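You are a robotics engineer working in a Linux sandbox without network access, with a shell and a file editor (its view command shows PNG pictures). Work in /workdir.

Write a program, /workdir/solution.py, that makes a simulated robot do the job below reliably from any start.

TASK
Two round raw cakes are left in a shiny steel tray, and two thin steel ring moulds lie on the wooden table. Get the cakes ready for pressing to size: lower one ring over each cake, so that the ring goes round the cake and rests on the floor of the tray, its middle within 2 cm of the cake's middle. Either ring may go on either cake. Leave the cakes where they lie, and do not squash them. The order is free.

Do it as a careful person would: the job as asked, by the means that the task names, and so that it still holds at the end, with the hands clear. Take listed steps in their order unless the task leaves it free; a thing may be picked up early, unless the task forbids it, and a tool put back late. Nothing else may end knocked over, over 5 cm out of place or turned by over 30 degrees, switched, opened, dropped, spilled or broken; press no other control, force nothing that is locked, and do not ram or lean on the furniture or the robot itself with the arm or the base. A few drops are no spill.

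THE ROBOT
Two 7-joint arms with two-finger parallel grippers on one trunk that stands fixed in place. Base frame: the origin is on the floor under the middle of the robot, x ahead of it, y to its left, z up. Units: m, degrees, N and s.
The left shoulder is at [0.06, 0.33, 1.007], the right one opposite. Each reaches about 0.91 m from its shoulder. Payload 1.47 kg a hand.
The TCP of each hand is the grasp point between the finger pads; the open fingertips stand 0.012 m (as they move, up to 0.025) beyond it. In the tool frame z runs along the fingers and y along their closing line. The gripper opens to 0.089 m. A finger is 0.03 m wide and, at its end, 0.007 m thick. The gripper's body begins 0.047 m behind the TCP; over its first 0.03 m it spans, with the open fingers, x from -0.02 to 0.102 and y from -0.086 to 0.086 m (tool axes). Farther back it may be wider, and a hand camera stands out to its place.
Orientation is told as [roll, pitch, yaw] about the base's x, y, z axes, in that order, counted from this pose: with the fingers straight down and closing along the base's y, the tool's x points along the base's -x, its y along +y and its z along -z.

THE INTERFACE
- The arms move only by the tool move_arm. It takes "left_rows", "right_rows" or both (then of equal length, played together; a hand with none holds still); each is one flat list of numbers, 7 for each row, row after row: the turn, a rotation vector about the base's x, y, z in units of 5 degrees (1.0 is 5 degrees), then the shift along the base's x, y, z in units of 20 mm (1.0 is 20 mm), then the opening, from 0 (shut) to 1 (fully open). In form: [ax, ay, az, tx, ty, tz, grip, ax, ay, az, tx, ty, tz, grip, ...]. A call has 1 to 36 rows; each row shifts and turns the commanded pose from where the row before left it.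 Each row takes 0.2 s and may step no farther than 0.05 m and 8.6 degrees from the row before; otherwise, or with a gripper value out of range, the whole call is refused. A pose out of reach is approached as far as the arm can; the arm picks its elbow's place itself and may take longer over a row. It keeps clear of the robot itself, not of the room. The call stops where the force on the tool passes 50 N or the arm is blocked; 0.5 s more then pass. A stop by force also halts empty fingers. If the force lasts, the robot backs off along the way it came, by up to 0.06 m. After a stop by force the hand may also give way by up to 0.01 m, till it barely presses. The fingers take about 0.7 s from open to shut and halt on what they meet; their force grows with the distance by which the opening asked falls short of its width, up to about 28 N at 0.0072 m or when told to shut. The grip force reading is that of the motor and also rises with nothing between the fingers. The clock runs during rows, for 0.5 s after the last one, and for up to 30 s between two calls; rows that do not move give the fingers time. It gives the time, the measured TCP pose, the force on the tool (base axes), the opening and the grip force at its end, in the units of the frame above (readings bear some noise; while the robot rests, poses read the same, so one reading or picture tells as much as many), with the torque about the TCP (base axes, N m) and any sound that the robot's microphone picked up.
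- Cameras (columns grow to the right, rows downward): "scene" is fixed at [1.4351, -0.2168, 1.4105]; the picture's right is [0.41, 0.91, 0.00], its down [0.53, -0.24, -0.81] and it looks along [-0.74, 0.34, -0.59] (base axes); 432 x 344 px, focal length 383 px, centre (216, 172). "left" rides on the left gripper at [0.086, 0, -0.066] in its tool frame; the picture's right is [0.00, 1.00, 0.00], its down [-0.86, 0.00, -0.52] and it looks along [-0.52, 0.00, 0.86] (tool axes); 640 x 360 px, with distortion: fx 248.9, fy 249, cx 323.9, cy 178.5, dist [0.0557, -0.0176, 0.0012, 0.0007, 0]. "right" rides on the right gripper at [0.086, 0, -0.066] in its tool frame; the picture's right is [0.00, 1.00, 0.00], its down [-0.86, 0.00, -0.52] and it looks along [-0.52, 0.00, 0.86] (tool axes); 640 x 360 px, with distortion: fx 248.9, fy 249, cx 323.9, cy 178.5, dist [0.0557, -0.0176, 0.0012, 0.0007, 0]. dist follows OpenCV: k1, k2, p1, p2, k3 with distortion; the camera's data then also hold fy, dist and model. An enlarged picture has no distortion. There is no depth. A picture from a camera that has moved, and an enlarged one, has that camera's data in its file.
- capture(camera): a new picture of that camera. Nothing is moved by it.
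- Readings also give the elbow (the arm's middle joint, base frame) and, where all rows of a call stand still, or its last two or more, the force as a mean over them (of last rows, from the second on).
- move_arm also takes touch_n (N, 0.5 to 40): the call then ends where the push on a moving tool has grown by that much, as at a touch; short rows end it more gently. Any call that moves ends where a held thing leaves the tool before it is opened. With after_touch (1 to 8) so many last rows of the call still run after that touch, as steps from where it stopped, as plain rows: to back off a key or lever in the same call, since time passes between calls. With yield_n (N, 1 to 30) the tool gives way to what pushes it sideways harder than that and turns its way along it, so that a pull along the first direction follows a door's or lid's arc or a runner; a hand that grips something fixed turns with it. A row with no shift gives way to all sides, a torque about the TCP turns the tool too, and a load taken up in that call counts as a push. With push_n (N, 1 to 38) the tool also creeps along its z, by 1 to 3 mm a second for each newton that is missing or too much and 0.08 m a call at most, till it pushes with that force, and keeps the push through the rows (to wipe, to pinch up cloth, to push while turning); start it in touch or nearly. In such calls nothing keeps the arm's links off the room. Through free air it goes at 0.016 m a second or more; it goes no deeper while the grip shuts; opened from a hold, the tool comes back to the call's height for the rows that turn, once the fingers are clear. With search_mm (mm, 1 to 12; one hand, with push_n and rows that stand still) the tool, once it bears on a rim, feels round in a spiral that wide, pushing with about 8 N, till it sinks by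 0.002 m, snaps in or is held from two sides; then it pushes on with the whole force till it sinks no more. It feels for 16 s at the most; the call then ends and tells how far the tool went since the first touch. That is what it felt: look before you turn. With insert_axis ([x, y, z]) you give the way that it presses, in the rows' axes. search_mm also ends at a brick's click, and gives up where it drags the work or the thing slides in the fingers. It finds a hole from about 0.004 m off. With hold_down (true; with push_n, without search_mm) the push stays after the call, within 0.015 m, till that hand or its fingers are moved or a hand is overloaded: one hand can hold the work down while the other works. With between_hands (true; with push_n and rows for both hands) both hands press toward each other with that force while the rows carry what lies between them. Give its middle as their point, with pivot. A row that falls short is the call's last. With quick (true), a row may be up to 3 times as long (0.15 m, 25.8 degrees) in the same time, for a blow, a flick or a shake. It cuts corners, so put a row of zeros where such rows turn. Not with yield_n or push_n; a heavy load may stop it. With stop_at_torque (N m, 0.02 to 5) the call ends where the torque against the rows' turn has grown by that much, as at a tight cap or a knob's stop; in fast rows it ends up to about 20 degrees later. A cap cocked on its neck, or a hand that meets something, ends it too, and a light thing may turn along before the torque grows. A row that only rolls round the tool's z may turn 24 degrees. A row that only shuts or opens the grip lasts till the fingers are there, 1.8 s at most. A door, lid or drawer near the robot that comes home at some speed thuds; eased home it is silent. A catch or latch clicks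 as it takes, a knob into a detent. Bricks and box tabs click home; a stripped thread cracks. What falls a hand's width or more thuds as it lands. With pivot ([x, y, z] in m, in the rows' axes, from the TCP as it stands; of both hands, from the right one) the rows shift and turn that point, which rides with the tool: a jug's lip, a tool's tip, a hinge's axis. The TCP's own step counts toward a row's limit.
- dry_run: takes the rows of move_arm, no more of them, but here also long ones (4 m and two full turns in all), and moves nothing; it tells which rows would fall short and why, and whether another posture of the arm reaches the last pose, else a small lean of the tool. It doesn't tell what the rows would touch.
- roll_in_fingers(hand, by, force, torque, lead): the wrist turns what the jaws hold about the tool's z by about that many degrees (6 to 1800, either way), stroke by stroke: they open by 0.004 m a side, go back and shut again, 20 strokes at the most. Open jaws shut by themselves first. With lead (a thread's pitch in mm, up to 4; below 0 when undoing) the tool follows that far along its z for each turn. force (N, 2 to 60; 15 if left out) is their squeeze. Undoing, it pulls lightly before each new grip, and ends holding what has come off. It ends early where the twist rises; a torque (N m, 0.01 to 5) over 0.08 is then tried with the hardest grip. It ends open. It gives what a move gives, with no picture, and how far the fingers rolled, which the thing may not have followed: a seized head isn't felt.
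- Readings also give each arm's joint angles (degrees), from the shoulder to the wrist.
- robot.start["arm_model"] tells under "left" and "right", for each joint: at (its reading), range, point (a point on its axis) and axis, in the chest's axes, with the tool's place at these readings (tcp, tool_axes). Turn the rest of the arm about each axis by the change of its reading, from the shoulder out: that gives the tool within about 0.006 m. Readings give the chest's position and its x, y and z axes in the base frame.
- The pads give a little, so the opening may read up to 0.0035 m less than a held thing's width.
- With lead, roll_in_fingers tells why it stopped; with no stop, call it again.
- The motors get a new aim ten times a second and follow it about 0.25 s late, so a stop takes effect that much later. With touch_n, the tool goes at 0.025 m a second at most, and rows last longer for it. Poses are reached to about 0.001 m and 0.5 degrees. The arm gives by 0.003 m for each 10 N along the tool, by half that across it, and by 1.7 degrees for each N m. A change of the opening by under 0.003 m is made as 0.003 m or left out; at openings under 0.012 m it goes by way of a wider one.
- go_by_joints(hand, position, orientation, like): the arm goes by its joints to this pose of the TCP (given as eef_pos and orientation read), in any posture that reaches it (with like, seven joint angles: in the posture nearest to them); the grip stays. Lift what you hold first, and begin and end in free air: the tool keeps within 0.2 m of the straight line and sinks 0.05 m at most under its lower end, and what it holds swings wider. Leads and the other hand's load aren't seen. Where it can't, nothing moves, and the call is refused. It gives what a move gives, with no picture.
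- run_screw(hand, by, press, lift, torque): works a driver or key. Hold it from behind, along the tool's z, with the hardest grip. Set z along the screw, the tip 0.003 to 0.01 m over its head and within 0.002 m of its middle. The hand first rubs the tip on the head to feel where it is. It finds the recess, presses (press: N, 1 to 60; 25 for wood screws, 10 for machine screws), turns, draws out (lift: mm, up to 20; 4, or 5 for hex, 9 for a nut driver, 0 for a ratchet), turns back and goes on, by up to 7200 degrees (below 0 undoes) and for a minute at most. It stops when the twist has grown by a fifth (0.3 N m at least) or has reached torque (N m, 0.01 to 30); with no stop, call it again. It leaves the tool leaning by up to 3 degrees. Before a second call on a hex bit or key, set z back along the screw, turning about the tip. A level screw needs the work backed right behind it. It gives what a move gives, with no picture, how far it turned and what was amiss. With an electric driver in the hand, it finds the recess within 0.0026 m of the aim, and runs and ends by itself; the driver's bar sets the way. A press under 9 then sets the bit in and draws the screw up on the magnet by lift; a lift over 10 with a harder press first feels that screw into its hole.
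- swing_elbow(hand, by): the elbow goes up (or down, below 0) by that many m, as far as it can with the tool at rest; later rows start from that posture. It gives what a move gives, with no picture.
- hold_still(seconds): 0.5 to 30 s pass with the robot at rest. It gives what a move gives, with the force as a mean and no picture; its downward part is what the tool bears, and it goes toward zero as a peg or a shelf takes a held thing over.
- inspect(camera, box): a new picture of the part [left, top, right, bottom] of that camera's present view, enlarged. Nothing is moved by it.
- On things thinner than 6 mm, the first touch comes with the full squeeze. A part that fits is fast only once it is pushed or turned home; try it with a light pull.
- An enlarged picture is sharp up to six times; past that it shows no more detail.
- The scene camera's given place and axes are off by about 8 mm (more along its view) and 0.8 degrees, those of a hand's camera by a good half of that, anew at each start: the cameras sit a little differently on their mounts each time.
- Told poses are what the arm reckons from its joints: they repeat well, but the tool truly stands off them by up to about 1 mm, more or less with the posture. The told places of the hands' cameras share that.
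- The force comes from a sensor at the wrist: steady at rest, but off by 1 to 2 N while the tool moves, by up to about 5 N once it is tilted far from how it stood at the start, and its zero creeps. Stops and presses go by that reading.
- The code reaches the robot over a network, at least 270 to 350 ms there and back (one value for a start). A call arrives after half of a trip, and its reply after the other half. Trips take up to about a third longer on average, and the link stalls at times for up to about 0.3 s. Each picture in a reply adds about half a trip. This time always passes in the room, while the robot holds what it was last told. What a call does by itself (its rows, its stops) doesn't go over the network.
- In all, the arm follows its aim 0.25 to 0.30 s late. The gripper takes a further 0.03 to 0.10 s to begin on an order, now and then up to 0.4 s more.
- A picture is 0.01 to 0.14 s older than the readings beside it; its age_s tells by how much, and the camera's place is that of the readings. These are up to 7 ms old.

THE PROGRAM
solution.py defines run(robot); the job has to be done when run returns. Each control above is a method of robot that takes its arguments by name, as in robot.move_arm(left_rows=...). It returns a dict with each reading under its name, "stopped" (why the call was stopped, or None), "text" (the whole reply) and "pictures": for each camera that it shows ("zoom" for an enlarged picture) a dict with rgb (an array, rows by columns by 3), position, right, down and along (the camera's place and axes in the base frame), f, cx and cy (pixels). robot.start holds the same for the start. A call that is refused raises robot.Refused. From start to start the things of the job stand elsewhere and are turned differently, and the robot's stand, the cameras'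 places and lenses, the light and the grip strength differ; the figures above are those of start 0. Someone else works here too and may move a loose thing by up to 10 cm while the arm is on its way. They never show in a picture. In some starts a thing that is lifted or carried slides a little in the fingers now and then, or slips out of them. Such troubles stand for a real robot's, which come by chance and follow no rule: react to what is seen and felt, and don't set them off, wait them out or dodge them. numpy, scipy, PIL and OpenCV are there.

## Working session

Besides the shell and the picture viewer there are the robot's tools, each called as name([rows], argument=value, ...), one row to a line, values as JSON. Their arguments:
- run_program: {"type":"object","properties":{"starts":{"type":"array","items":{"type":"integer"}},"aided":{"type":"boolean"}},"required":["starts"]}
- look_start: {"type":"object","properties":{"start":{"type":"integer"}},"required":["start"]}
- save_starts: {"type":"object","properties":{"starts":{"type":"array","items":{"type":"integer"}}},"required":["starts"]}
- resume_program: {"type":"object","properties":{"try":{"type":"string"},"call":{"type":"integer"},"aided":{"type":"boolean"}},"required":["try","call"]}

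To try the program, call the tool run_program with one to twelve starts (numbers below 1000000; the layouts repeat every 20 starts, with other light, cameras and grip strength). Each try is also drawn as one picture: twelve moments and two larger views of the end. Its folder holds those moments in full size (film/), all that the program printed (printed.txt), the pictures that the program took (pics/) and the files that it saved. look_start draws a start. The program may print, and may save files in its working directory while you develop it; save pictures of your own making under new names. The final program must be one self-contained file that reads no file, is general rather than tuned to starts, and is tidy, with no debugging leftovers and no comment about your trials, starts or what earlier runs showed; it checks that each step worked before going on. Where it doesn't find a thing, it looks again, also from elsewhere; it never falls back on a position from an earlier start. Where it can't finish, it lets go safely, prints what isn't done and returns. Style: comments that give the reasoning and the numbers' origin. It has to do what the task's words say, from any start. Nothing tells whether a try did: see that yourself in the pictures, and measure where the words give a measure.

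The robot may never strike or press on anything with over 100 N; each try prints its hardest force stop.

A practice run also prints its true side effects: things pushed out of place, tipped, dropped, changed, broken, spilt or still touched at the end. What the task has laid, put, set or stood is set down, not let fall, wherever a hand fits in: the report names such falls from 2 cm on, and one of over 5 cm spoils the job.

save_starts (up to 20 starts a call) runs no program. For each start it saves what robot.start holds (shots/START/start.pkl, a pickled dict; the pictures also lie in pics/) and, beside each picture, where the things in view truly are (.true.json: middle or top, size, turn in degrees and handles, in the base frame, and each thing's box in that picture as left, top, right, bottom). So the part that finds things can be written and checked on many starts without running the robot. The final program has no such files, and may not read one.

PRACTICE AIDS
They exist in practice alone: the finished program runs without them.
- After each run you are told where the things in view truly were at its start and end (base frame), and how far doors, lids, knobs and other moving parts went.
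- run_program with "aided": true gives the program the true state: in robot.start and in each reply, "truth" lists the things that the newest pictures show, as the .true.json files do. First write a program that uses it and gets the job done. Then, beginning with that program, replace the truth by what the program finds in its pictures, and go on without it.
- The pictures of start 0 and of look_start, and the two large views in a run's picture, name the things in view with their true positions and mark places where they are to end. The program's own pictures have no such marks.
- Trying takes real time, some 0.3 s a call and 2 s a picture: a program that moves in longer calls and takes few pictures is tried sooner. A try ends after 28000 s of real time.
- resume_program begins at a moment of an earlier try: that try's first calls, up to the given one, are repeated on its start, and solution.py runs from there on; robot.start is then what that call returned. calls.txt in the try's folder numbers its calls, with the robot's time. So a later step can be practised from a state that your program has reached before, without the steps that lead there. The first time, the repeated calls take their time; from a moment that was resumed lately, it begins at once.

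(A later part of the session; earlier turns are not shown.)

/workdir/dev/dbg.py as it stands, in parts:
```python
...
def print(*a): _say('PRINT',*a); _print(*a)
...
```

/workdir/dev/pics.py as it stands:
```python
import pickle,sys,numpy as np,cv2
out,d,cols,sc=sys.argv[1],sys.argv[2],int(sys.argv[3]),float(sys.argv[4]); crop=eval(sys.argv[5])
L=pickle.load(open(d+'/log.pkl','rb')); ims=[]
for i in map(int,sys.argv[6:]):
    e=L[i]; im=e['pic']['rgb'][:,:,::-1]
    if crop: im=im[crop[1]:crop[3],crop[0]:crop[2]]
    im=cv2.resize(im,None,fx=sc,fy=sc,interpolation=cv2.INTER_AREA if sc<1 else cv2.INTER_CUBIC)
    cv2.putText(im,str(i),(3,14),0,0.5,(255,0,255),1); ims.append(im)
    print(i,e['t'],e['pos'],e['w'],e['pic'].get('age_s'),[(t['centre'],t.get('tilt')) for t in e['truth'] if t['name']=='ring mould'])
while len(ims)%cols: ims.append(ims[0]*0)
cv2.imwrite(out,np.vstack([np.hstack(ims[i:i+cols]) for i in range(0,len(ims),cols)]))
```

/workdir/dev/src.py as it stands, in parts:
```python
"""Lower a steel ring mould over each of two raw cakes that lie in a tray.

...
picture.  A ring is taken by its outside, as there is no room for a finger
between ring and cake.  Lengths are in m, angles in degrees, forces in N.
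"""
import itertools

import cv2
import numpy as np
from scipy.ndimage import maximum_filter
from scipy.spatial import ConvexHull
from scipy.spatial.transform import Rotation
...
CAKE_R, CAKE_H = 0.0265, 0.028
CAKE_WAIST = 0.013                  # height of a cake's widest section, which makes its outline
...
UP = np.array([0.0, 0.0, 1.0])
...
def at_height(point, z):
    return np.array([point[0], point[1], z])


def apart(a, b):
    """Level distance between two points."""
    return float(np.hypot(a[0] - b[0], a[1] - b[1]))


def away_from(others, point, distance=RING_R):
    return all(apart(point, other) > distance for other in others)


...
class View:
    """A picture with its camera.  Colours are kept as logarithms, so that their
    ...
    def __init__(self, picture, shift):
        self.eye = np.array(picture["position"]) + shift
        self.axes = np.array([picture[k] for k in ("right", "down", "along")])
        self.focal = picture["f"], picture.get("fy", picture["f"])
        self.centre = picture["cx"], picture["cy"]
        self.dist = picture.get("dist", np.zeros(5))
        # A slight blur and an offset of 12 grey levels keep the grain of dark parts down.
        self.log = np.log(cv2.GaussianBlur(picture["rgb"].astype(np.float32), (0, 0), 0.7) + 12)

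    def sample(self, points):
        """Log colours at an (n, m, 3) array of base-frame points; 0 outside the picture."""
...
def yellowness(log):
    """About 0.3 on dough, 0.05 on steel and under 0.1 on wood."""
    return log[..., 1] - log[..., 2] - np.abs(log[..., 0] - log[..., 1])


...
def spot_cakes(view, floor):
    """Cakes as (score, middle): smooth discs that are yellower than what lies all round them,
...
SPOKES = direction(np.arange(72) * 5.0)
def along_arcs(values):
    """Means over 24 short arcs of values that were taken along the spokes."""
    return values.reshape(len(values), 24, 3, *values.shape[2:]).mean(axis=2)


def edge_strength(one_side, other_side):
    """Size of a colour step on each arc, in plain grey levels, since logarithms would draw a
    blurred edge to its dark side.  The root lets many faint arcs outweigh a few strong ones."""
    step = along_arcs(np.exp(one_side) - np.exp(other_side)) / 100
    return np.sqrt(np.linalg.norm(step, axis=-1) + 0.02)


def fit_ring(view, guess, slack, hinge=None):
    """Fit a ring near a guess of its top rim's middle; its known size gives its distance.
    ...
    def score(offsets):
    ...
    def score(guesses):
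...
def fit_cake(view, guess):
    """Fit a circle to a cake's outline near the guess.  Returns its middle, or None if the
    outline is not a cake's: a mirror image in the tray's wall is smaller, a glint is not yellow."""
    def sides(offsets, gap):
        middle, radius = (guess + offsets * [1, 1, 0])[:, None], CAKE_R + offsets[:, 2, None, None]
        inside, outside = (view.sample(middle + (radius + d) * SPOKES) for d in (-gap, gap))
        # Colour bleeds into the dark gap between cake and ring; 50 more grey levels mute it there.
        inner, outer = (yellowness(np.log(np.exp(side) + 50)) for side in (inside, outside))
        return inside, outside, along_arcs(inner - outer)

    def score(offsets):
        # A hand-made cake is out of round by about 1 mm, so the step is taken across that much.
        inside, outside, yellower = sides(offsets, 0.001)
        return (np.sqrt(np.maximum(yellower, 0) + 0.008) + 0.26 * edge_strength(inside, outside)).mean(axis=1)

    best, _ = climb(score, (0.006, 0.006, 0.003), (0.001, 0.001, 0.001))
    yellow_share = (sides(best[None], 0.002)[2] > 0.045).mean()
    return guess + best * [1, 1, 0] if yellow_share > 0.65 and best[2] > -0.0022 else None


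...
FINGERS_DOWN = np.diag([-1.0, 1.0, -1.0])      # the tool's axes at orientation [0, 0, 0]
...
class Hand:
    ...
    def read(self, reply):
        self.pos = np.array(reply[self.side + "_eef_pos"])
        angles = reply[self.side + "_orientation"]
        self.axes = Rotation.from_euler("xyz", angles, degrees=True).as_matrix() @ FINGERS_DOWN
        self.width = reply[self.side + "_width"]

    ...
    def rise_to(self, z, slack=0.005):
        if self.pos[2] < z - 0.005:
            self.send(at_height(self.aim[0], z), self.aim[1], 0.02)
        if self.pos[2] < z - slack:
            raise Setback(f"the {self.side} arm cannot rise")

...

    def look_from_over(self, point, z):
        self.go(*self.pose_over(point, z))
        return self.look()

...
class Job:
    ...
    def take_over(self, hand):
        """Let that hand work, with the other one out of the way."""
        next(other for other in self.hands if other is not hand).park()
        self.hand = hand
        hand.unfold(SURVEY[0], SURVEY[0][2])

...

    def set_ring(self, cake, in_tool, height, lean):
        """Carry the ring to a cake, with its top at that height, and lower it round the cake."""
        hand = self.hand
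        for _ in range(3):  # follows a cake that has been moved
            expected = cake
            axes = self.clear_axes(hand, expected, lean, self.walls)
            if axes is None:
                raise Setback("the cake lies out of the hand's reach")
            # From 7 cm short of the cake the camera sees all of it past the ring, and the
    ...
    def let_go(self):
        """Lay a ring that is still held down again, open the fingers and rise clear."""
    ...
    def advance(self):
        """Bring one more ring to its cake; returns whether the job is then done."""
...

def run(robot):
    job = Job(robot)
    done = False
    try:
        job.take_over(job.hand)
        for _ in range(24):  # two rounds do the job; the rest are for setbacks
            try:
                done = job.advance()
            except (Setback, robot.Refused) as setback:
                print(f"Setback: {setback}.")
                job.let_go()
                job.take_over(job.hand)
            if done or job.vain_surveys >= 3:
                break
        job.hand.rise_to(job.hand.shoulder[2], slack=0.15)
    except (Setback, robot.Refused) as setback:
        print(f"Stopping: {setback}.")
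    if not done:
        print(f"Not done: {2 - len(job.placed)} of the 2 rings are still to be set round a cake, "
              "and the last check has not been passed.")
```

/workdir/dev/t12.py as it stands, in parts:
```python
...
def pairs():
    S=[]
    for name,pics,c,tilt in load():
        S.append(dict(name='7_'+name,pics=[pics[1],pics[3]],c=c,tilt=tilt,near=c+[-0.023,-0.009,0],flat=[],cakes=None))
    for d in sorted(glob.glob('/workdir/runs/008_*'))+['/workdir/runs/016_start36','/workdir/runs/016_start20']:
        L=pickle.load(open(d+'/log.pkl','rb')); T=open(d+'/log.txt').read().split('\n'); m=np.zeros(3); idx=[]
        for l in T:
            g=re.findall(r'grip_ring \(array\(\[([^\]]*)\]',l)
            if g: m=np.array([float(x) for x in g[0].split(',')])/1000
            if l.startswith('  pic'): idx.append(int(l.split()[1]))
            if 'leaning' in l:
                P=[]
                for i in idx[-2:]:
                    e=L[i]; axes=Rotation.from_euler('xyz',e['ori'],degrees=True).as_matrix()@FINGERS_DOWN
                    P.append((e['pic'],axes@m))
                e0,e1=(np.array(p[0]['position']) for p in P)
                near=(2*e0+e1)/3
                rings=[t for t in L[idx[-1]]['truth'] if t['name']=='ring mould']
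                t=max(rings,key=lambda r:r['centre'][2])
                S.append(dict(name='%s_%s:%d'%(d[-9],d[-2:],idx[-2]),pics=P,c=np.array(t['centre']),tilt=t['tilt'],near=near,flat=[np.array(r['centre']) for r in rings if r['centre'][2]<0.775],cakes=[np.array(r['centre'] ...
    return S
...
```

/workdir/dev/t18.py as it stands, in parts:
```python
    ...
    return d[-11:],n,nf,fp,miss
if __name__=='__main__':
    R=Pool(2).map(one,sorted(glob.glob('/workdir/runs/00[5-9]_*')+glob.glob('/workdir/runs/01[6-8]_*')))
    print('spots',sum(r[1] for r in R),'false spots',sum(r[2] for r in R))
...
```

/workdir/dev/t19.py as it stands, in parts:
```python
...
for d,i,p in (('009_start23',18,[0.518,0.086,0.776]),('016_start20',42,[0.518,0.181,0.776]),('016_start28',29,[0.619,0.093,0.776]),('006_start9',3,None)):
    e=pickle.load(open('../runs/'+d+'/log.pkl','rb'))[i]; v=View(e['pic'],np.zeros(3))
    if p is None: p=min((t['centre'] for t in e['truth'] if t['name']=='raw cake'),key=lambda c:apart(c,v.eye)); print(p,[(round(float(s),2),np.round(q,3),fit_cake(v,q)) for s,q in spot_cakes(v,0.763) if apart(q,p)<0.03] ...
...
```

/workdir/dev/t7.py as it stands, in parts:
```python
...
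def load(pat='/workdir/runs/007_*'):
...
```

View /workdir/dev/o.png

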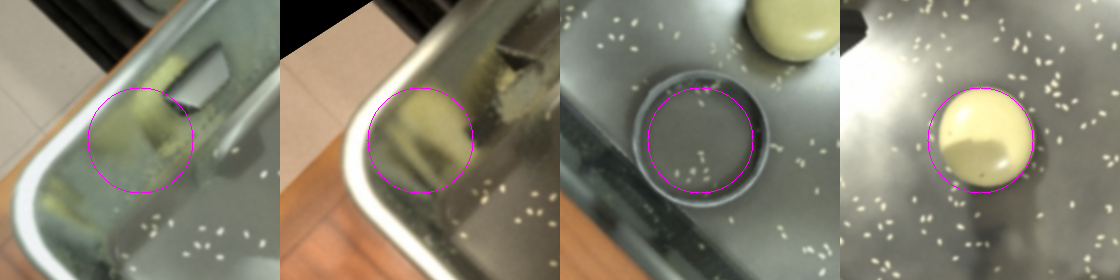

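```bash
cd /workdir/dev && cat > t20.py <<'E'
import pickle,glob,re,src
from src import *
from multiprocessing import Pool
_c=src.climb; last=[0]
def cl(*a,**k):
    r=_c(*a,**k); last[0]=r; return r
src.climb=cl
def feats(v,p):
    fit_cake(v,p); b,s=last[0]; m=p+b*[1,1,0]; r=CAKE_R+b[2]
    i,o=(v.sample((m+(r+d)*SPOKES)[None]) for d in (-0.002,0.002))
    y=along_arcs(yellowness(np.log(np.exp(i)+50))-yellowness(np.log(np.exp(o)+50)))[0]
    return [b[2]*1000,s,(y>0.045).mean(),np.median(y),np.median(edge_strength(i,o)),apart(p,v.eye)]
def one(d):
    try: L=pickle.load(open(d+'/log.pkl','rb')); T=open(d+'/log.txt').read().split('\n')
    except Exception: return []
    out=[]; seen=[]; m=np.zeros(3); M={}
    for l in T:
        g=re.findall(r'(?:grip_ring|calibrate) \(array\(\[([^\]]*)\]',l)
        if g: m=np.array([float(x) for x in g[0].split(',')])/1000
        if l.startswith('  pic'): M[int(l.split()[1])]=m
    for i,e in enumerate(L):
        held='set_ring' in e['tag']
        if not held and ('from_over' not in e['tag'] or e['pos'][2]>0.9): continue
        cal=M[i].any()
        if any(np.linalg.norm(e['pos']-p)<0.01 and c==cal for p,c in seen) or e['w']<0.08 and e['pos'][2]<0.8: continue
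        seen.append((e['pos'],cal))
        axes=Rotation.from_euler('xyz',e['ori'],degrees=True).as_matrix()@FINGERS_DOWN
        v=View(e['pic'],axes@M[i]); C=[np.array(t['centre']) for t in e['truth'] if t['name']=='raw cake']
        floor=0.763 if cal else e['pic']['position'][2]-0.22+0.003
        for s,p in spot_cakes(v,floor):
            if away_from(C,p,0.03):
                if apart(p,v.eye)<0.2: out.append((0,cal,held,*feats(v,p),s,d[-11:],i))
        for c in C:
            if apart(c,v.eye)<0.06: out.append((1,cal,held,*feats(v,at_height(c,floor+CAKE_WAIST)),0,d[-11:],i))
    return out
if __name__=='__main__':
    R=sum(Pool(2).map(one,sorted(glob.glob('/workdir/runs/00[5-9]_*')+glob.glob('/workdir/runs/01[67]_*'))),[])
    pickle.dump(R,open('cakef.pkl','wb'))
E
OMP_NUM_THREADS=1 python t20.py; cat > t21.py <<'E'
import pickle,numpy as np
R=pickle.load(open('cakef.pkl','rb')); A=np.array([r[:10] for r in R],float); np.set_printoptions(precision=3,suppress=True,linewidth=150)
print('dr score share medy medE dist')
for name,k in (('true uncal',(A[:,0]==1)&(A[:,1]==0)),('true cal',(A[:,0]==1)&(A[:,1]==1)&(A[:,2]==0)),('true held',(A[:,0]==1)&(A[:,2]==1))):
    print(name,k.sum()); print(np.percentile(A[k,3:9],[0,2,10,50,100],axis=0))
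F=A[A[:,0]==0]; print(len(F)); print(F[np.argsort(-F[:,5])[:14],3:])
E
python t21.py
```

```text
dr score share medy medE dist
true uncal 78
[[-1.62   0.476  1.     0.118  0.912  0.   ]
 [-1.5    0.481  1.     0.119  0.913  0.001]
 [-1.166  0.489  1.     0.125  0.933  0.003]
 [-0.13   0.538  1.     0.144  1.168  0.006]
 [ 0.63   0.606  1.     0.193  1.303  0.01 ]]
true cal 89
[[-2.88   0.421  0.792  0.112  0.765  0.   ]
 [-2.248  0.423  0.833  0.112  0.837  0.001]
 [-0.62   0.481  0.917  0.12   0.957  0.002]
 [-0.12   0.554  1.     0.134  1.226  0.006]
 [ 1.25   0.637  1.     0.168  1.615  0.06 ]]
true held 112
[[-0.5    0.411  0.958  0.089  0.56   0.028]
 [-0.5    0.414  1.     0.09   0.585  0.029]
 [-0.25   0.443  1.     0.103  0.652  0.031]
 [ 0.125  0.521  1.     0.142  0.891  0.042]
 [ 0.87   0.628  1.     0.211  1.284  0.056]]
2044
[[-4.63   0.378  0.875  0.106  0.575  0.125  0.191]
 [-4.38   0.38   0.875  0.104  0.555  0.125  0.205]
 [-4.5    0.344  0.833  0.086  0.619  0.122  0.177]
 [-4.5    0.362  0.833  0.095  0.616  0.126  0.196]
 [-5.37   0.354  0.792  0.088  0.59   0.125  0.102]
 [-5.49   0.359  0.792  0.079  0.643  0.124  0.085]
 [-5.49   0.415  0.792  0.107  0.647  0.128  0.161]
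 [-5.49   0.416  0.792  0.086  0.591  0.128  0.169]
 [-5.12   0.397  0.792  0.101  0.75   0.132  0.138]
 [-5.49   0.37   0.75   0.076  0.589  0.125  0.089]
 [-5.37   0.361  0.75   0.087  0.662  0.125  0.203]
 [-5.25   0.384  0.75   0.079  0.57   0.131  0.068]
 [-5.49   0.35   0.75   0.07   0.552  0.124  0.076]
 [-4.25   0.296  0.708  0.059  0.448  0.137  0.068]]
```

```bash
cd /workdir/dev && python - <<'E'
import pickle,numpy as np
R=pickle.load(open('cakef.pkl','rb'))
for r in R:
    if (r[0]==0 and r[3]>-3.6 and r[5]>0.55) or (r[0]==1 and (r[3]<-1.5 or r[5]<0.88 or r[4]<0.42)): print(*[round(float(x),2) for x in r[:10]],*r[10:])
E
```

```text
1.0 1.0 1.0 0.12 0.41 1.0 0.12 0.56 0.04 0.0 /005_start7 24
0.0 1.0 1.0 -2.0 0.34 0.58 0.07 0.67 0.12 0.09 /006_start0 23
0.0 0.0 0.0 -3.25 0.31 0.67 0.06 0.58 0.14 0.15 /006_start1 3
0.0 1.0 1.0 -2.62 0.34 0.58 0.05 0.61 0.12 0.09 /006_start1 31
0.0 1.0 1.0 -3.13 0.35 0.62 0.07 0.55 0.13 0.17 006_start10 17
1.0 0.0 0.0 -1.62 0.54 1.0 0.13 1.25 0.01 0.0 006_start12 3
1.0 1.0 1.0 0.13 0.42 1.0 0.1 0.61 0.04 0.0 006_start14 15
0.0 0.0 0.0 -3.0 0.32 0.67 0.06 0.62 0.14 0.15 /006_start4 3
0.0 0.0 0.0 -2.5 0.3 0.62 0.06 0.55 0.14 0.13 /006_start6 3
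1.0 1.0 1.0 0.63 0.41 1.0 0.11 0.67 0.04 0.0 /006_start6 23
0.0 0.0 0.0 -2.5 0.33 0.67 0.06 0.65 0.14 0.14 /006_start9 3
0.0 0.0 0.0 -2.87 0.32 0.62 0.06 0.64 0.14 0.13 007_start29 3
1.0 1.0 0.0 -2.62 0.42 0.96 0.11 0.8 0.06 0.0 008_start20 15
1.0 1.0 1.0 -0.25 0.42 1.0 0.09 0.65 0.04 0.0 008_start22 42
0.0 1.0 0.0 -2.5 0.31 0.58 0.06 0.5 0.16 0.09 008_start25 14
1.0 1.0 0.0 0.12 0.53 0.88 0.15 1.15 0.06 0.0 008_start27 15
1.0 1.0 0.0 -0.12 0.42 0.83 0.11 0.85 0.0 0.0 009_start20 14
1.0 1.0 0.0 0.37 0.45 0.79 0.12 0.87 0.06 0.0 009_start20 15
0.0 0.0 0.0 -3.5 0.33 0.62 0.08 0.5 0.13 0.07 009_start23 3
0.0 1.0 0.0 -2.25 0.3 0.67 0.06 0.49 0.16 0.09 009_start23 18
1.0 1.0 0.0 -2.88 0.53 0.92 0.15 1.2 0.01 0.0 009_start23 35
1.0 1.0 0.0 -2.13 0.54 0.96 0.15 1.17 0.02 0.0 009_start23 37
1.0 1.0 0.0 -0.12 0.42 0.88 0.11 0.85 0.02 0.0 016_start20 14
0.0 1.0 0.0 -0.62 0.35 0.67 0.06 0.77 0.18 0.12 016_start20 42
0.0 1.0 0.0 4.5 0.43 0.67 0.05 1.1 0.01 0.06 016_start28 29
0.0 0.0 0.0 -0.37 0.34 0.58 0.05 0.64 0.13 0.1 016_start39 2
1.0 1.0 1.0 -0.5 0.41 1.0 0.1 0.65 0.04 0.0 016_start39 21
1.0 1.0 0.0 0.0 0.43 0.83 0.11 0.85 0.02 0.0 017_start20 18
```

```bash
cd /workdir/dev && python - <<'E'
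s=open('src.py').read()
def rep(a,b):
    global s
    assert s.count(a)==1,(s.count(a),a)
    s=s.replace(a,b)
rep('''    """Fit a circle to a cake's outline near the guess.  Returns its middle, or None if the
    outline is not a cake's: a mirror image in the tray's wall is smaller, a glint is not yellow."""''',
'''    """Fit a circle to a cake's outline near the guess.  Returns its middle, or None if the outline is not
    a cake's: a mirror image in the tray's wall is 4 mm or more smaller, a glint is not yellow all round."""''')
rep("yellow_share > 0.65 and best[2] > -0.0022","yellow_share > 0.72 and best[2] > -0.0035")
rep('''between ring and cake.  Lengths are in m, angles in degrees, forces in N.
''','''between ring and cake.

Every step is checked by sight, touch or the fingers' width.  One that fails
raises a Setback: the hand lays down what it holds, the job is planned afresh,
and a ring that has slipped out is looked for and taken up again.

Lengths are in m, angles in degrees, forces in N.
''')
a=s.index("def run(robot)")
s=s[:a]+'''def run(robot):
    job = Job(robot)
    done, afresh = False, True
    for _ in range(24):  # two rounds do the job; the rest are for setbacks
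        try:
            if afresh:
                job.let_go()
                job.take_over(job.hand)
            done, afresh = job.advance(), False
        except (Setback, robot.Refused) as setback:
            print(f"Setback: {setback}.")
            afresh = True
        if done or job.vain_surveys >= 3:
            break
    try:
        job.let_go()
        job.hand.rise_to(job.hand.shoulder[2], slack=0.1)
    except (Setback, robot.Refused) as setback:
        print(f"Not done: the hand is not raised clear, as {setback}.")
    if len(job.placed) < 2:
        print(f"Not done: {2 - len(job.placed)} of the 2 cakes are still without a ring.")
    elif not done:
        print("Not done: both rings are set down, but the last look did not confirm that they lie right.")
'''
open('src.py','w').write(s)
E
python -m pyflakes src.py; awk 'length>120{print FILENAME": "FNR": "length}' src.py; cd .. && cat dev/src.py dev/dbg.py > solution.py
```

```text
python3.13: No module named pyflakes
```

run_program(starts=[40,42,43,44,45,46,48,49,50,51,52,53], aided=true)

```text
start 40: the program ran to its end; ended at 135 s after 68 calls; force stops 0; side effects: none; picture: runs/019_start40/film.png
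truly, at the start (base frame, m): ring mould middle [0.501, -0.021, 0.767], turned 77.0 degrees; tray bottom top [0.841, 0.217, 0.763], turned -44.0 degrees; ring mould middle [0.594, -0.123, 0.767], turned -51.0 degrees; raw cake middle [0.671, 0.159, 0.777]; raw cake middle [0.771, 0.059, 0.775]
truly, at the end (base frame, m): ring mould middle [0.672, 0.159, 0.77], turned 110.0 degrees; tray bottom top [0.841, 0.217, 0.763], turned -44.0 degrees; ring mould middle [0.772, 0.059, 0.77], turned -40.0 degrees; raw cake middle [0.671, 0.159, 0.777]; raw cake middle [0.771, 0.059, 0.775]; steel tray middle [0.841, 0.217, 0.783], turned -44.0 degrees; dough lump middle [0.772, -0.195, 0.771]
Both rings lie round their cakes, 1 and 0 mm off the middle.

start 42: the program ran to its end; ended at 225 s after 114 calls; force stops 0; side effects: ring tipped; picture: runs/019_start42/film.png
truly, at the start (base frame, m): ring mould middle [0.525, -0.102, 0.767], turned 162.0 degrees; tray bottom top [0.841, 0.147, 0.763], turned -44.0 degrees; ring mould middle [0.64, -0.157, 0.767], turned -60.0 degrees; raw cake middle [0.671, 0.088, 0.777]; raw cake middle [0.771, -0.011, 0.775]; dough lump middle [0.772, -0.265, 0.771]
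truly, at the end (base frame, m): ring mould middle [0.676, 0.094, 0.77], turned 166.0 degrees; tray bottom top [0.845, 0.154, 0.763], turned -44.0 degrees; ring mould middle [0.776, -0.003, 0.77], turned -87.0 degrees; raw cake middle [0.676, 0.095, 0.777]; raw cake middle [0.776, -0.005, 0.775]; steel tray middle [0.845, 0.154, 0.783], turned -44.0 degrees; dough lump middle [0.772, -0.265, 0.771]
Setback: the ring is no longer where it lay.
Setback: the ring has been moved.
Setback: the right arm falls short of [ 0.777 -0.005  0.82 ].
Both rings lie round their cakes, 1 and 1 mm off the middle.

start 43: the program ran to its end; ended at 136 s after 70 calls; force stops 0; side effects: none; picture: runs/019_start43/film.png
truly, at the start (base frame, m): ring mould middle [0.401, -0.012, 0.767], turned -145.0 degrees; tray bottom top [0.805, 0.111, 0.763], turned -44.0 degrees; ring mould middle [0.473, -0.116, 0.767], turned -156.0 degrees; raw cake middle [0.636, 0.053, 0.777]; raw cake middle [0.736, -0.047, 0.775]; dough lump middle [0.737, -0.301, 0.771]
truly, at the end (base frame, m): ring mould middle [0.636, 0.054, 0.77], turned -150.0 degrees; tray bottom top [0.805, 0.111, 0.763], turned -44.0 degrees; ring mould middle [0.737, -0.045, 0.77], turned -161.0 degrees; raw cake middle [0.636, 0.053, 0.777]; raw cake middle [0.736, -0.047, 0.775]; steel tray middle [0.805, 0.111, 0.783], turned -44.0 degrees; dough lump middle [0.737, -0.301, 0.771]
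Both rings lie round their cakes, 0 and 1 mm off the middle.

start 44: the program ran to its end; ended at 138 s after 70 calls; force stops 0; side effects: none; picture: runs/019_start44/film.png
truly, at the start (base frame, m): ring mould middle [0.491, -0.087, 0.767], turned -110.0 degrees; tray bottom top [0.841, 0.147, 0.763], turned -44.0 degrees; ring mould middle [0.607, -0.199, 0.767], turned 44.0 degrees; raw cake middle [0.671, 0.088, 0.777]; raw cake middle [0.771, -0.011, 0.775]
truly, at the end (base frame, m): ring mould middle [0.671, 0.088, 0.77], turned -105.0 degrees; tray bottom top [0.841, 0.147, 0.763], turned -44.0 degrees; ring mould middle [0.772, -0.01, 0.77], turned 55.0 degrees; raw cake middle [0.671, 0.088, 0.777]; raw cake middle [0.771, -0.011, 0.775]; steel tray middle [0.841, 0.147, 0.783], turned -44.0 degrees; dough lump middle [0.772, -0.265, 0.771]
Both rings lie round their cakes, 1 and 0 mm off the middle.

start 45: the program ran to its end; ended at 140 s after 70 calls; force stops 0; side effects: none; picture: runs/019_start45/film.png
truly, at the start (base frame, m): ring mould middle [0.417, -0.084, 0.767], turned 27.0 degrees; tray bottom top [0.841, 0.076, 0.763], turned -44.0 degrees; ring mould middle [0.564, -0.195, 0.767], turned 26.0 degrees; raw cake middle [0.671, 0.018, 0.777]; raw cake middle [0.771, -0.082, 0.775]
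truly, at the end (base frame, m): ring mould middle [0.671, 0.018, 0.77], turned 8.0 degrees; tray bottom top [0.841, 0.076, 0.763], turned -44.0 degrees; ring mould middle [0.772, -0.079, 0.77], turned -40.0 degrees; raw cake middle [0.671, 0.018, 0.777]; raw cake middle [0.771, -0.082, 0.775]; steel tray middle [0.841, 0.076, 0.783], turned -44.0 degrees; dough lump middle [0.772, -0.336, 0.771]
Both rings lie round their cakes, 1 and 1 mm off the middle.

start 46: the program ran to its end; ended at 165 s after 85 calls; force stops 0; side effects: none; picture: runs/019_start46/film.png
truly, at the start (base frame, m): ring mould middle [0.479, -0.01, 0.767], turned 25.0 degrees; tray bottom top [0.841, 0.147, 0.763], turned -44.0 degrees; ring mould middle [0.608, -0.144, 0.767], turned -47.0 degrees; raw cake middle [0.671, 0.088, 0.777]; raw cake middle [0.771, -0.011, 0.775]; dough lump middle [0.772, -0.265, 0.771]; steel tray middle [0.841, 0.147, 0.783], turned -44.0 degrees
truly, at the end (base frame, m): ring mould middle [0.671, 0.088, 0.77], turned 18.0 degrees; tray bottom top [0.841, 0.147, 0.763], turned -44.0 degrees; ring mould middle [0.771, -0.01, 0.77], turned -66.0 degrees; raw cake middle [0.671, 0.088, 0.777]; raw cake middle [0.771, -0.011, 0.775]; steel tray middle [0.841, 0.147, 0.783], turned -44.0 degrees; dough lump middle [0.772, -0.265, 0.771]
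Setback: the ring is no longer where it lay.
Setback: the ring has been moved.
Both rings lie round their cakes, 1 and 0 mm off the middle.

start 48: the program ran to its end; ended at 166 s after 85 calls; force stops 0; side effects: none; picture: runs/019_start48/film.png
truly, at the start (base frame, m): ring mould middle [0.535, -0.035, 0.767], turned 134.0 degrees; tray bottom top [0.841, 0.217, 0.763], turned -44.0 degrees; ring mould middle [0.638, -0.128, 0.767], turned -18.0 degrees; raw cake middle [0.671, 0.159, 0.777]; raw cake middle [0.771, 0.059, 0.775]; dough lump middle [0.772, -0.195, 0.771]
truly, at the end (base frame, m): ring mould middle [0.673, 0.16, 0.77], turned 139.0 degrees; tray bottom top [0.841, 0.217, 0.763], turned -44.0 degrees; ring mould middle [0.772, 0.061, 0.77], turned -25.0 degrees; raw cake middle [0.671, 0.159, 0.777]; raw cake middle [0.771, 0.059, 0.775]; steel tray middle [0.841, 0.217, 0.783], turned -44.0 degrees; dough lump middle [0.772, -0.195, 0.771]
Setback: the ring is no longer where it lay.
Setback: the ring has been moved.
Both rings lie round their cakes, 1 and 0 mm off the middle.

start 49: the program ran to its end; ended at 144 s after 68 calls; force stops 0; side effects: none; picture: runs/019_start49/film.png
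truly, at the start (base frame, m): ring mould middle [0.489, -0.053, 0.767], turned 134.0 degrees; tray bottom top [0.841, 0.147, 0.763], turned -44.0 degrees; ring mould middle [0.605, -0.125, 0.767], turned 40.0 degrees; raw cake middle [0.671, 0.088, 0.777]; raw cake middle [0.771, -0.011, 0.775]; dough lump middle [0.772, -0.265, 0.771]
truly, at the end (base frame, m): ring mould middle [0.671, 0.088, 0.77], turned 129.0 degrees; tray bottom top [0.841, 0.147, 0.763], turned -44.0 degrees; ring mould middle [0.771, -0.009, 0.77], turned 27.0 degrees; raw cake middle [0.671, 0.088, 0.777]; raw cake middle [0.771, -0.011, 0.775]; steel tray middle [0.841, 0.147, 0.783], turned -44.0 degrees; dough lump middle [0.772, -0.265, 0.771]
Both rings lie round their cakes, 1 and 1 mm off the middle.

start 50: the program ran to its end; ended at 143 s after 68 calls; force stops 0; side effects: none; picture: runs/019_start50/film.png
truly, at the start (base frame, m): ring mould middle [0.467, -0.03, 0.767], turned 130.0 degrees; tray bottom top [0.841, 0.147, 0.763], turned -44.0 degrees; ring mould middle [0.603, -0.165, 0.767], turned 169.0 degrees; raw cake middle [0.671, 0.088, 0.777]; raw cake middle [0.771, -0.011, 0.775]; dough lump middle [0.772, -0.265, 0.771]
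truly, at the end (base frame, m): ring mould middle [0.669, 0.09, 0.77], turned 124.0 degrees; tray bottom top [0.841, 0.147, 0.763], turned -44.0 degrees; ring mould middle [0.772, -0.01, 0.77], turned 153.0 degrees; raw cake middle [0.671, 0.088, 0.777]; raw cake middle [0.771, -0.011, 0.775]; steel tray middle [0.841, 0.147, 0.783], turned -44.0 degrees; dough lump middle [0.772, -0.265, 0.771]
Both rings lie round their cakes, 3 and 1 mm off the middle.

start 51: the program ran to its end; ended at 141 s after 68 calls; force stops 0; side effects: none; picture: runs/019_start51/film.png
truly, at the start (base frame, m): ring mould middle [0.395, -0.065, 0.767], turned -18.0 degrees; tray bottom top [0.805, 0.111, 0.763], turned -44.0 degrees; ring mould middle [0.546, -0.161, 0.767], turned 170.0 degrees; raw cake middle [0.636, 0.053, 0.777]; raw cake middle [0.736, -0.047, 0.775]; dough lump middle [0.737, -0.301, 0.771]; steel tray middle [0.805, 0.111, 0.783], turned -44.0 degrees
truly, at the end (base frame, m): ring mould middle [0.637, 0.051, 0.77], turned -23.0 degrees; tray bottom top [0.805, 0.111, 0.763], turned -44.0 degrees; ring mould middle [0.736, -0.044, 0.77], turned 169.0 degrees; raw cake middle [0.636, 0.053, 0.777]; raw cake middle [0.736, -0.047, 0.775]; steel tray middle [0.805, 0.111, 0.783], turned -44.0 degrees; dough lump middle [0.737, -0.301, 0.771]
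Both rings lie round their cakes, 1 and 1 mm off the middle.

start 52: the program ran to its end; ended at 137 s after 70 calls; force stops 0; side effects: none; picture: runs/019_start52/film.png
truly, at the start (base frame, m): ring mould middle [0.471, -0.032, 0.767], turned -27.0 degrees; tray bottom top [0.841, 0.147, 0.763], turned -44.0 degrees; ring mould middle [0.572, -0.163, 0.767], turned -145.0 degrees; raw cake middle [0.671, 0.088, 0.777]; raw cake middle [0.771, -0.011, 0.775]
truly, at the end (base frame, m): ring mould middle [0.671, 0.089, 0.77], turned -30.0 degrees; tray bottom top [0.841, 0.147, 0.763], turned -44.0 degrees; ring mould middle [0.773, -0.01, 0.77], turned -140.0 degrees; raw cake middle [0.671, 0.088, 0.777]; raw cake middle [0.771, -0.011, 0.775]; steel tray middle [0.841, 0.147, 0.783], turned -44.0 degrees; dough lump middle [0.772, -0.265, 0.771]
Both rings lie round their cakes, 1 and 1 mm off the middle.

start 53: the program ran to its end; ended at 238 s after 117 calls; force stops 0; side effects: none; picture: runs/019_start53/film.png
truly, at the start (base frame, m): ring mould middle [0.46, -0.06, 0.767], turned -170.0 degrees; tray bottom top [0.841, 0.147, 0.763], turned -44.0 degrees; ring mould middle [0.617, -0.146, 0.767], turned -52.0 degrees; raw cake middle [0.671, 0.088, 0.777]; raw cake middle [0.771, -0.011, 0.775]; dough lump middle [0.772, -0.265, 0.771]
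truly, at the end (base frame, m): ring mould middle [0.671, 0.089, 0.77], turned -66.0 degrees; tray bottom top [0.841, 0.147, 0.763], turned -44.0 degrees; ring mould middle [0.77, -0.011, 0.77], turned 128.0 degrees; raw cake middle [0.671, 0.088, 0.777]; raw cake middle [0.771, -0.011, 0.775]; steel tray middle [0.841, 0.147, 0.783], turned -44.0 degrees; dough lump middle [0.772, -0.265, 0.771]
Setback: the ring is no longer where it lay.
Setback: the ring has been moved.
Setback: the ring slipped out of the fingers.
Both rings lie round their cakes, 2 and 1 mm off the middle.
```

```bash
cd /workdir && python dev/summ.py runs/019_start42; n=$(grep -n "falls short" runs/019_start42/log.txt | head -1 | cut -d: -f1); sed -n "$((n-24)),$((n+16))p" runs/019_start42/log.txt | sed 's/array//g; s/  */ /g' | cut -c1-190
```

```text
019_start42 cal[-1.,-0.7,7.5] err[-0.5,-0.4,0.4] <<Setback: the ring is no longer where it lay. @59.1>> <<Setback: the ring has been moved. @69.6>> | GRIP h11/4 h9/19 <<Setback: the right arm falls short of [ 0.777 -0.005  0.82 ]. @105.5>> | GRIP h11/-1 h11/-1 h11/-2 h11/-2 | GRIP h11/-1 h11/-1 h11/-1 h12/-1 h11/-1 h12/-2 | maxerr {'ring': [0.7, 0.2, 0.5], 'held': [2.0, 1.8, 1.6], 'cake': [0.7, 2.1, 1.2]}
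t 77.2 send<go [0.6155, -0.1895, 0.9587] [0.3, 31.0, -165.4] F [-0.4, 0.4, -0.6] w 0.0888 q [-66 38 89 122 -67 40 44] 
 pic 13 look<look_from_over
t 80.7 send<go [0.6921, -0.1691, 0.861] [-0.2, 31.4, -133.8] F [-0.4, 0.1, -0.8] w 0.0888 q [-49 65 74 102 -67 39 0] 
 pic 14 look<measure_ring
 measure_ring (([ 0.6925, -0.1671, 0.7744]), (([-0.5, -0.1, 0.4]), 0))
t 84.6 send<feel_toward [0.6929, -0.1686, 0.8077] [-0.2, 31.4, -133.9] F [-0.7, 0.3, -1.0] w 0.0888 q [-46 69 69 102 -72 35 2] 
 pic 15 look<measure_ring
 measure_ring (([ 0.6923, -0.1671, 0.774 ]), (([-0.7, -0.1, 0. ]), 0))
t 89.7 send<feel_toward [0.6931, -0.1683, 0.7779] [-0.1, 31.3, -133.8] F [-0.7, 0.2, -0.3] w 0.0888 q [-45 71 66 101 -76 32 3] stopped in row 17 (right hand): the force on the tool changed b
 pic 16 look<measure_ring
 measure_ring (([ 0.6923, -0.1668, 0.7735]), (([-0.7, 0.2, -0.5]), 0))
t 92.2 send<go [0.6923, -0.166, 0.7852] [-0.3, 30.9, -133.9] F [-0.3, 0.1, -0.9] w 0.0888 q [-45 70 66 101 -74 34 3] 
t 94.3 send<set_opening [0.6923, -0.1662, 0.7849] [-0.2, 30.9, -133.9] F [-0.7, -0.4, -0.5] w 0.0672 q [-45 70 66 101 -75 33 3] 
 grip_ring (([-0.8, -0.7, 7.2]), np.float64(0.7599))
t 95.9 send<rise_to [0.6924, -0.1661, 0.8433] [-0.2, 30.9, -133.8] F [-0.2, 0.2, -1.4] w 0.0672 q [-47 65 72 102 -68 38 1] 
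 pic 17 look<lift_ring
 measure_held (([ -2.4, -1.2, -10.8]), 4.5, (([-2. , -1.3, 0.5]), 47))
t 99.7 send<go [0.7022, -0.0236, 0.8411] [0.2, 31.0, -171.7] F [-0.3, -0.3, -1.0] w 0.0664 q [-14 57 58 89 -83 47 66] 
 pic 18 look<set_ring
 track_cake (([ 0.7767, -0.0037, 0.7759]), (([0.7, 1.3, 0.9]), None))
 measure_held (([ 2.7, 1.4, -8.7]), 18.8, (([ 1.9, 1.8, -1.6]), 149))
t 103.2 send<go [0.7678, -0.0076, 0.8226] [0.2, 14.1, -171.7] F [-0.1, -0.3, -0.1] w 0.0664 q [ 18 81 50 20 -55 73 26] 
t 104.3 send<go [0.768, -0.0078, 0.8215] [0.2, 14.1, -171.7] F [-0.1, -0.6, -0.7] w 0.0664 q [ 18 81 49 21 -55 73 27] 
t 105.5 send<go [0.768, -0.0078, 0.8215] [0.2, 14.1, -171.7] F [0.1, -0.5, -0.7] w 0.0664 q [ 18 81 49 21 -55 73 27] 
PRINT Setback: the right arm falls short of [ 0.777 -0.005 0.82 ].
t 106.9 send<rise_to [0.7655, -0.0089, 0.8587] [0.2, 14.2, -171.7] F [0.0, -0.2, -0.8] w 0.0664 q [ 18 77 48 22 -53 76 26] 
t 110.0 send<go [0.6924, -0.1662, 0.8595] [-0.2, 31.0, -133.8] F [-0.4, 0.1, -1.0] w 0.0664 q [-39 48 57 105 -40 25 -14] 
t 115.4 send<feel_toward [0.6928, -0.1653, 0.7969] [-0.2, 30.9, -133.8] F [-0.8, 0.3, -0.7] w 0.0664 q [-34 53 50 104 -45 19 -11] stopped in row 23 (right hand): the force on the tool change
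t 117.5 send<set_opening [0.6928, -0.1666, 0.797] [-0.2, 31.0, -133.8] F [-0.7, 0.1, -0.9] w 0.0888 q [-35 53 50 104 -45 19 -11] 
t 119.2 send<rise_to [0.6924, -0.1669, 0.8596] [-0.2, 30.9, -133.8] F [-0.8, 0.1, -1.1] w 0.0888 q [-39 48 57 105 -40 25 -14] 
t 120.3 send<go [0.3899, 0.4202, 1.1172] [0.0, 0.0, 0.1] F [0.7, -0.3, 0.0] w 0.0888 q [ 43 -37 -39 116 -22 94 -171] 
t 123.8 send<rise_to [0.6926, -0.1665, 1.0993] [-0.2, 30.9, -133.8] F [-0.4, -0.1, -1.2] w 0.0888 q [-46 36 76 86 -26 56 -19] 
t 125.9 unfold<take_over [0.4656, -0.0998, 1.099] [0.1, 31.3, -150.4] F [-0.3, -0.1, -1.1] w 0.0888 q [-81 47 130 128 -53 61 37] 
t 128.6 send<go [0.6442, -0.1782, 0.8789] [-0.3, 30.8, -165.4] F [-0.6, -0.2, -0.9] w 0.0888 q [-50 43 70 117 -78 33 51] 
 pic 19 look<look_from_over
t 130.9 send<go [0.6134, -0.1864, 0.9589] [-0.1, 30.7, -165.3] F [-0.4, -0.3, -1.1] w 0.0888 q [-66 37 88 122 -65 39 43] 
 pic 20 look<look_from_over
t 133.6 send<go [0.6908, -0.1674, 0.8596] [-0.2, 31.0, -133.6] F [-0.9, -0.3, -0.8] w 0.0888 q [-48 64 74 102 -67 39 0] 
 pic 21 look<measure_ring
 measure_ring (([ 0.6915, -0.1658, 0.775 ]), None)
t 137.6 send<feel_toward [0.692, -0.1661, 0.8083] [-0.2, 31.0, -133.7] F [-0.7, 0.0, -0.9] w 0.0888 q [-45 67 67 102 -71 34 1] 
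```

```bash
cd /workdir && python dev/pics.py dev/o.png runs/019_start42 3 0.9 "(90,0,550,360)" 13 14 16 17 18 19 | cut -c1-150
```

```text
13 77.2 [ 0.6155 -0.1895  0.9587] 0.0888 0.037 [([0.525, -0.102, 0.767], 0), ([0.693, -0.167, 0.767], 0)]
14 80.7 [ 0.6921 -0.1691  0.861 ] 0.0888 0.031 [([0.525, -0.102, 0.767], 0), ([0.693, -0.167, 0.767], 0)]
16 89.7 [ 0.6931 -0.1683  0.7779] 0.0888 0.016 [([0.525, -0.102, 0.767], 0), ([0.693, -0.167, 0.767], 0)]
17 95.9 [ 0.6924 -0.1661  0.8433] 0.0672 0.037 [([0.525, -0.102, 0.767], 0), ([0.692, -0.166, 0.825], 47)]
18 99.7 [ 0.7022 -0.0236  0.8411] 0.0664 0.046 [([0.525, -0.102, 0.767], 0), ([0.703, -0.024, 0.827], 149)]
19 128.6 [ 0.6442 -0.1782  0.8789] 0.0888 0.027 []
```

View /workdir/dev/o.png

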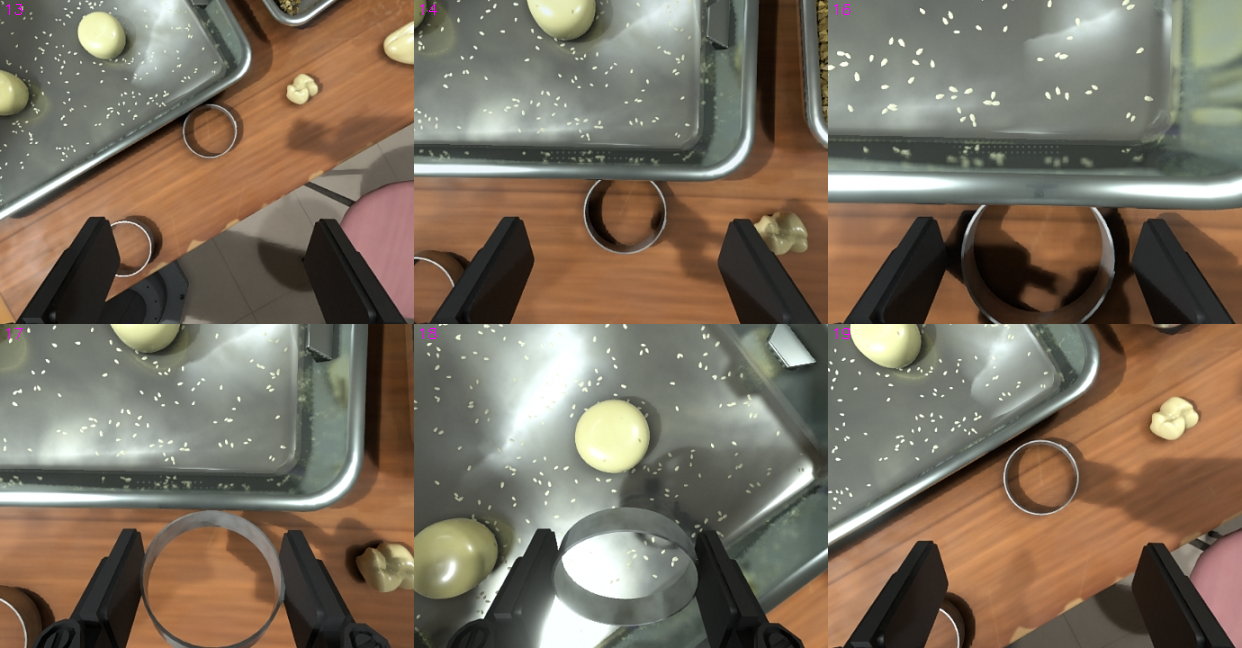

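```bash
cd /workdir/dev && cat > t22.py <<'E'
import pickle,glob,re,src,sys
from src import *
from multiprocessing import Pool
_c=src.climb; last=[0]; mode=[None]
def cl(score,spans,steps,tracks=6):
    if len(spans)==4:
        c=mode[0]
        f=lambda o:score(o+[0,0,0,c])+0.001*np.abs(o[:,3]+c)
        r=_c(f,spans,steps); r=(r[0]+[0,0,0,c],r[1]); last[0]=r; return r
    return _c(score,spans,steps,tracks)
src.climb=cl
def one(d):
    try: L=pickle.load(open(d+'/log.pkl','rb')); T=open(d+'/log.txt').read().split('\n')
    except Exception: return []
    out=[]; m=np.zeros(3); M={}
    for l in T:
        g=re.findall(r'(?:grip_ring|calibrate) \(array\(\[([^\]]*)\]',l)
        if g: m=np.array([float(x) for x in g[0].split(',')])/1000
        if l.startswith('  pic'): M[int(l.split()[1])]=m
    for i,e in enumerate(L):
        if not('lift_ring' in e['tag'] or (d.endswith('42') and i==18)) or e['w']<0.065: continue
        axes=Rotation.from_euler('xyz',e['ori'],degrees=True).as_matrix()@FINGERS_DOWN
        v=View(e['pic'],axes@M[i]); R=[t for t in e['truth'] if t['name']=='ring mould' and t['centre'][2]>0.8]
        if not R: continue
        row=[]
        for c in (-45,0,45):
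            mode[0]=c; fit_ring(v,e['pos']-0.014*UP,(0.0021,0.007,0.010),axes[:,1]); row+=[round(last[0][0][3]),round(last[0][1],2)]
        out.append((d[-11:],i,R[0]['tilt'],*row))
    return out
if __name__=='__main__':
    R=sum(Pool(2).map(one,sorted(glob.glob('/workdir/runs/019_*')+glob.glob('/workdir/runs/006_*'))),[])
    for r in R:
        if r[2]>5 or max(r[4],r[8])>r[6]-0.08: print(*r)
    print(len(R),np.percentile([r[6] for r in R],[0,10,50]))
E
OMP_NUM_THREADS=1 python t22.py
```

```text
/006_start0 13 1 -36 0.52 0 0.57 23 0.44
/006_start0 22 0 -35 0.56 0 0.63 23 0.44
/006_start1 16 0 -33 0.58 0 0.64 24 0.38
/006_start1 25 1 -32 0.5 -1 0.56 26 0.38
/006_start1 30 0 -33 0.5 0 0.57 23 0.42
006_start10 16 0 -38 0.55 0 0.61 23 0.4
006_start11 22 0 -38 0.48 -1 0.54 24 0.4
006_start12 13 0 -28 0.51 0 0.56 24 0.41
006_start14 22 0 -29 0.49 0 0.56 23 0.41
006_start18 17 1 -32 0.53 0 0.6 23 0.44
/006_start3 13 0 -37 0.51 0 0.57 23 0.4
/006_start3 22 0 -37 0.52 -1 0.59 23 0.44
/006_start4 13 0 -33 0.45 -1 0.51 24 0.4
/006_start4 21 0 -32 0.54 1 0.59 23 0.39
/006_start4 30 0 -33 0.52 0 0.59 23 0.4
/006_start6 21 0 -38 0.46 -1 0.53 23 0.37
/006_start9 13 0 -30 0.54 -1 0.61 23 0.4
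/006_start9 23 0 -32 0.5 0 0.55 23 0.4
019_start42 17 47 -46 0.46 5 0.42 26 0.28
019_start42 18 149 -44 0.34 19 0.37 31 0.46
019_start42 24 180 -38 0.52 -1 0.61 23 0.41
019_start43 13 0 -37 0.44 -1 0.5 23 0.38
019_start43 22 0 -36 0.47 -1 0.53 23 0.4
019_start44 22 0 -33 0.48 0 0.54 23 0.42
019_start45 13 0 -32 0.54 -1 0.6 23 0.43
019_start45 23 0 -33 0.64 0 0.71 24 0.4
019_start46 26 0 -32 0.5 -1 0.57 23 0.4
019_start48 13 1 -39 0.56 2 0.63 23 0.41
019_start49 13 0 -36 0.51 -1 0.55 23 0.36
019_start49 22 0 -32 0.47 0 0.53 23 0.39
019_start50 13 0 -35 0.51 0 0.58 23 0.39
019_start50 22 0 -33 0.47 0 0.52 24 0.38
019_start52 13 0 -35 0.5 0 0.55 23 0.4
019_start52 23 0 -35 0.53 0 0.6 23 0.41
019_start53 17 0 -37 0.52 0 0.59 26 0.41
019_start53 27 0 -36 0.51 -1 0.57 24 0.42
019_start53 35 1 -36 0.52 0 0.57 23 0.43
53 [0.37  0.522 0.57 ]
```

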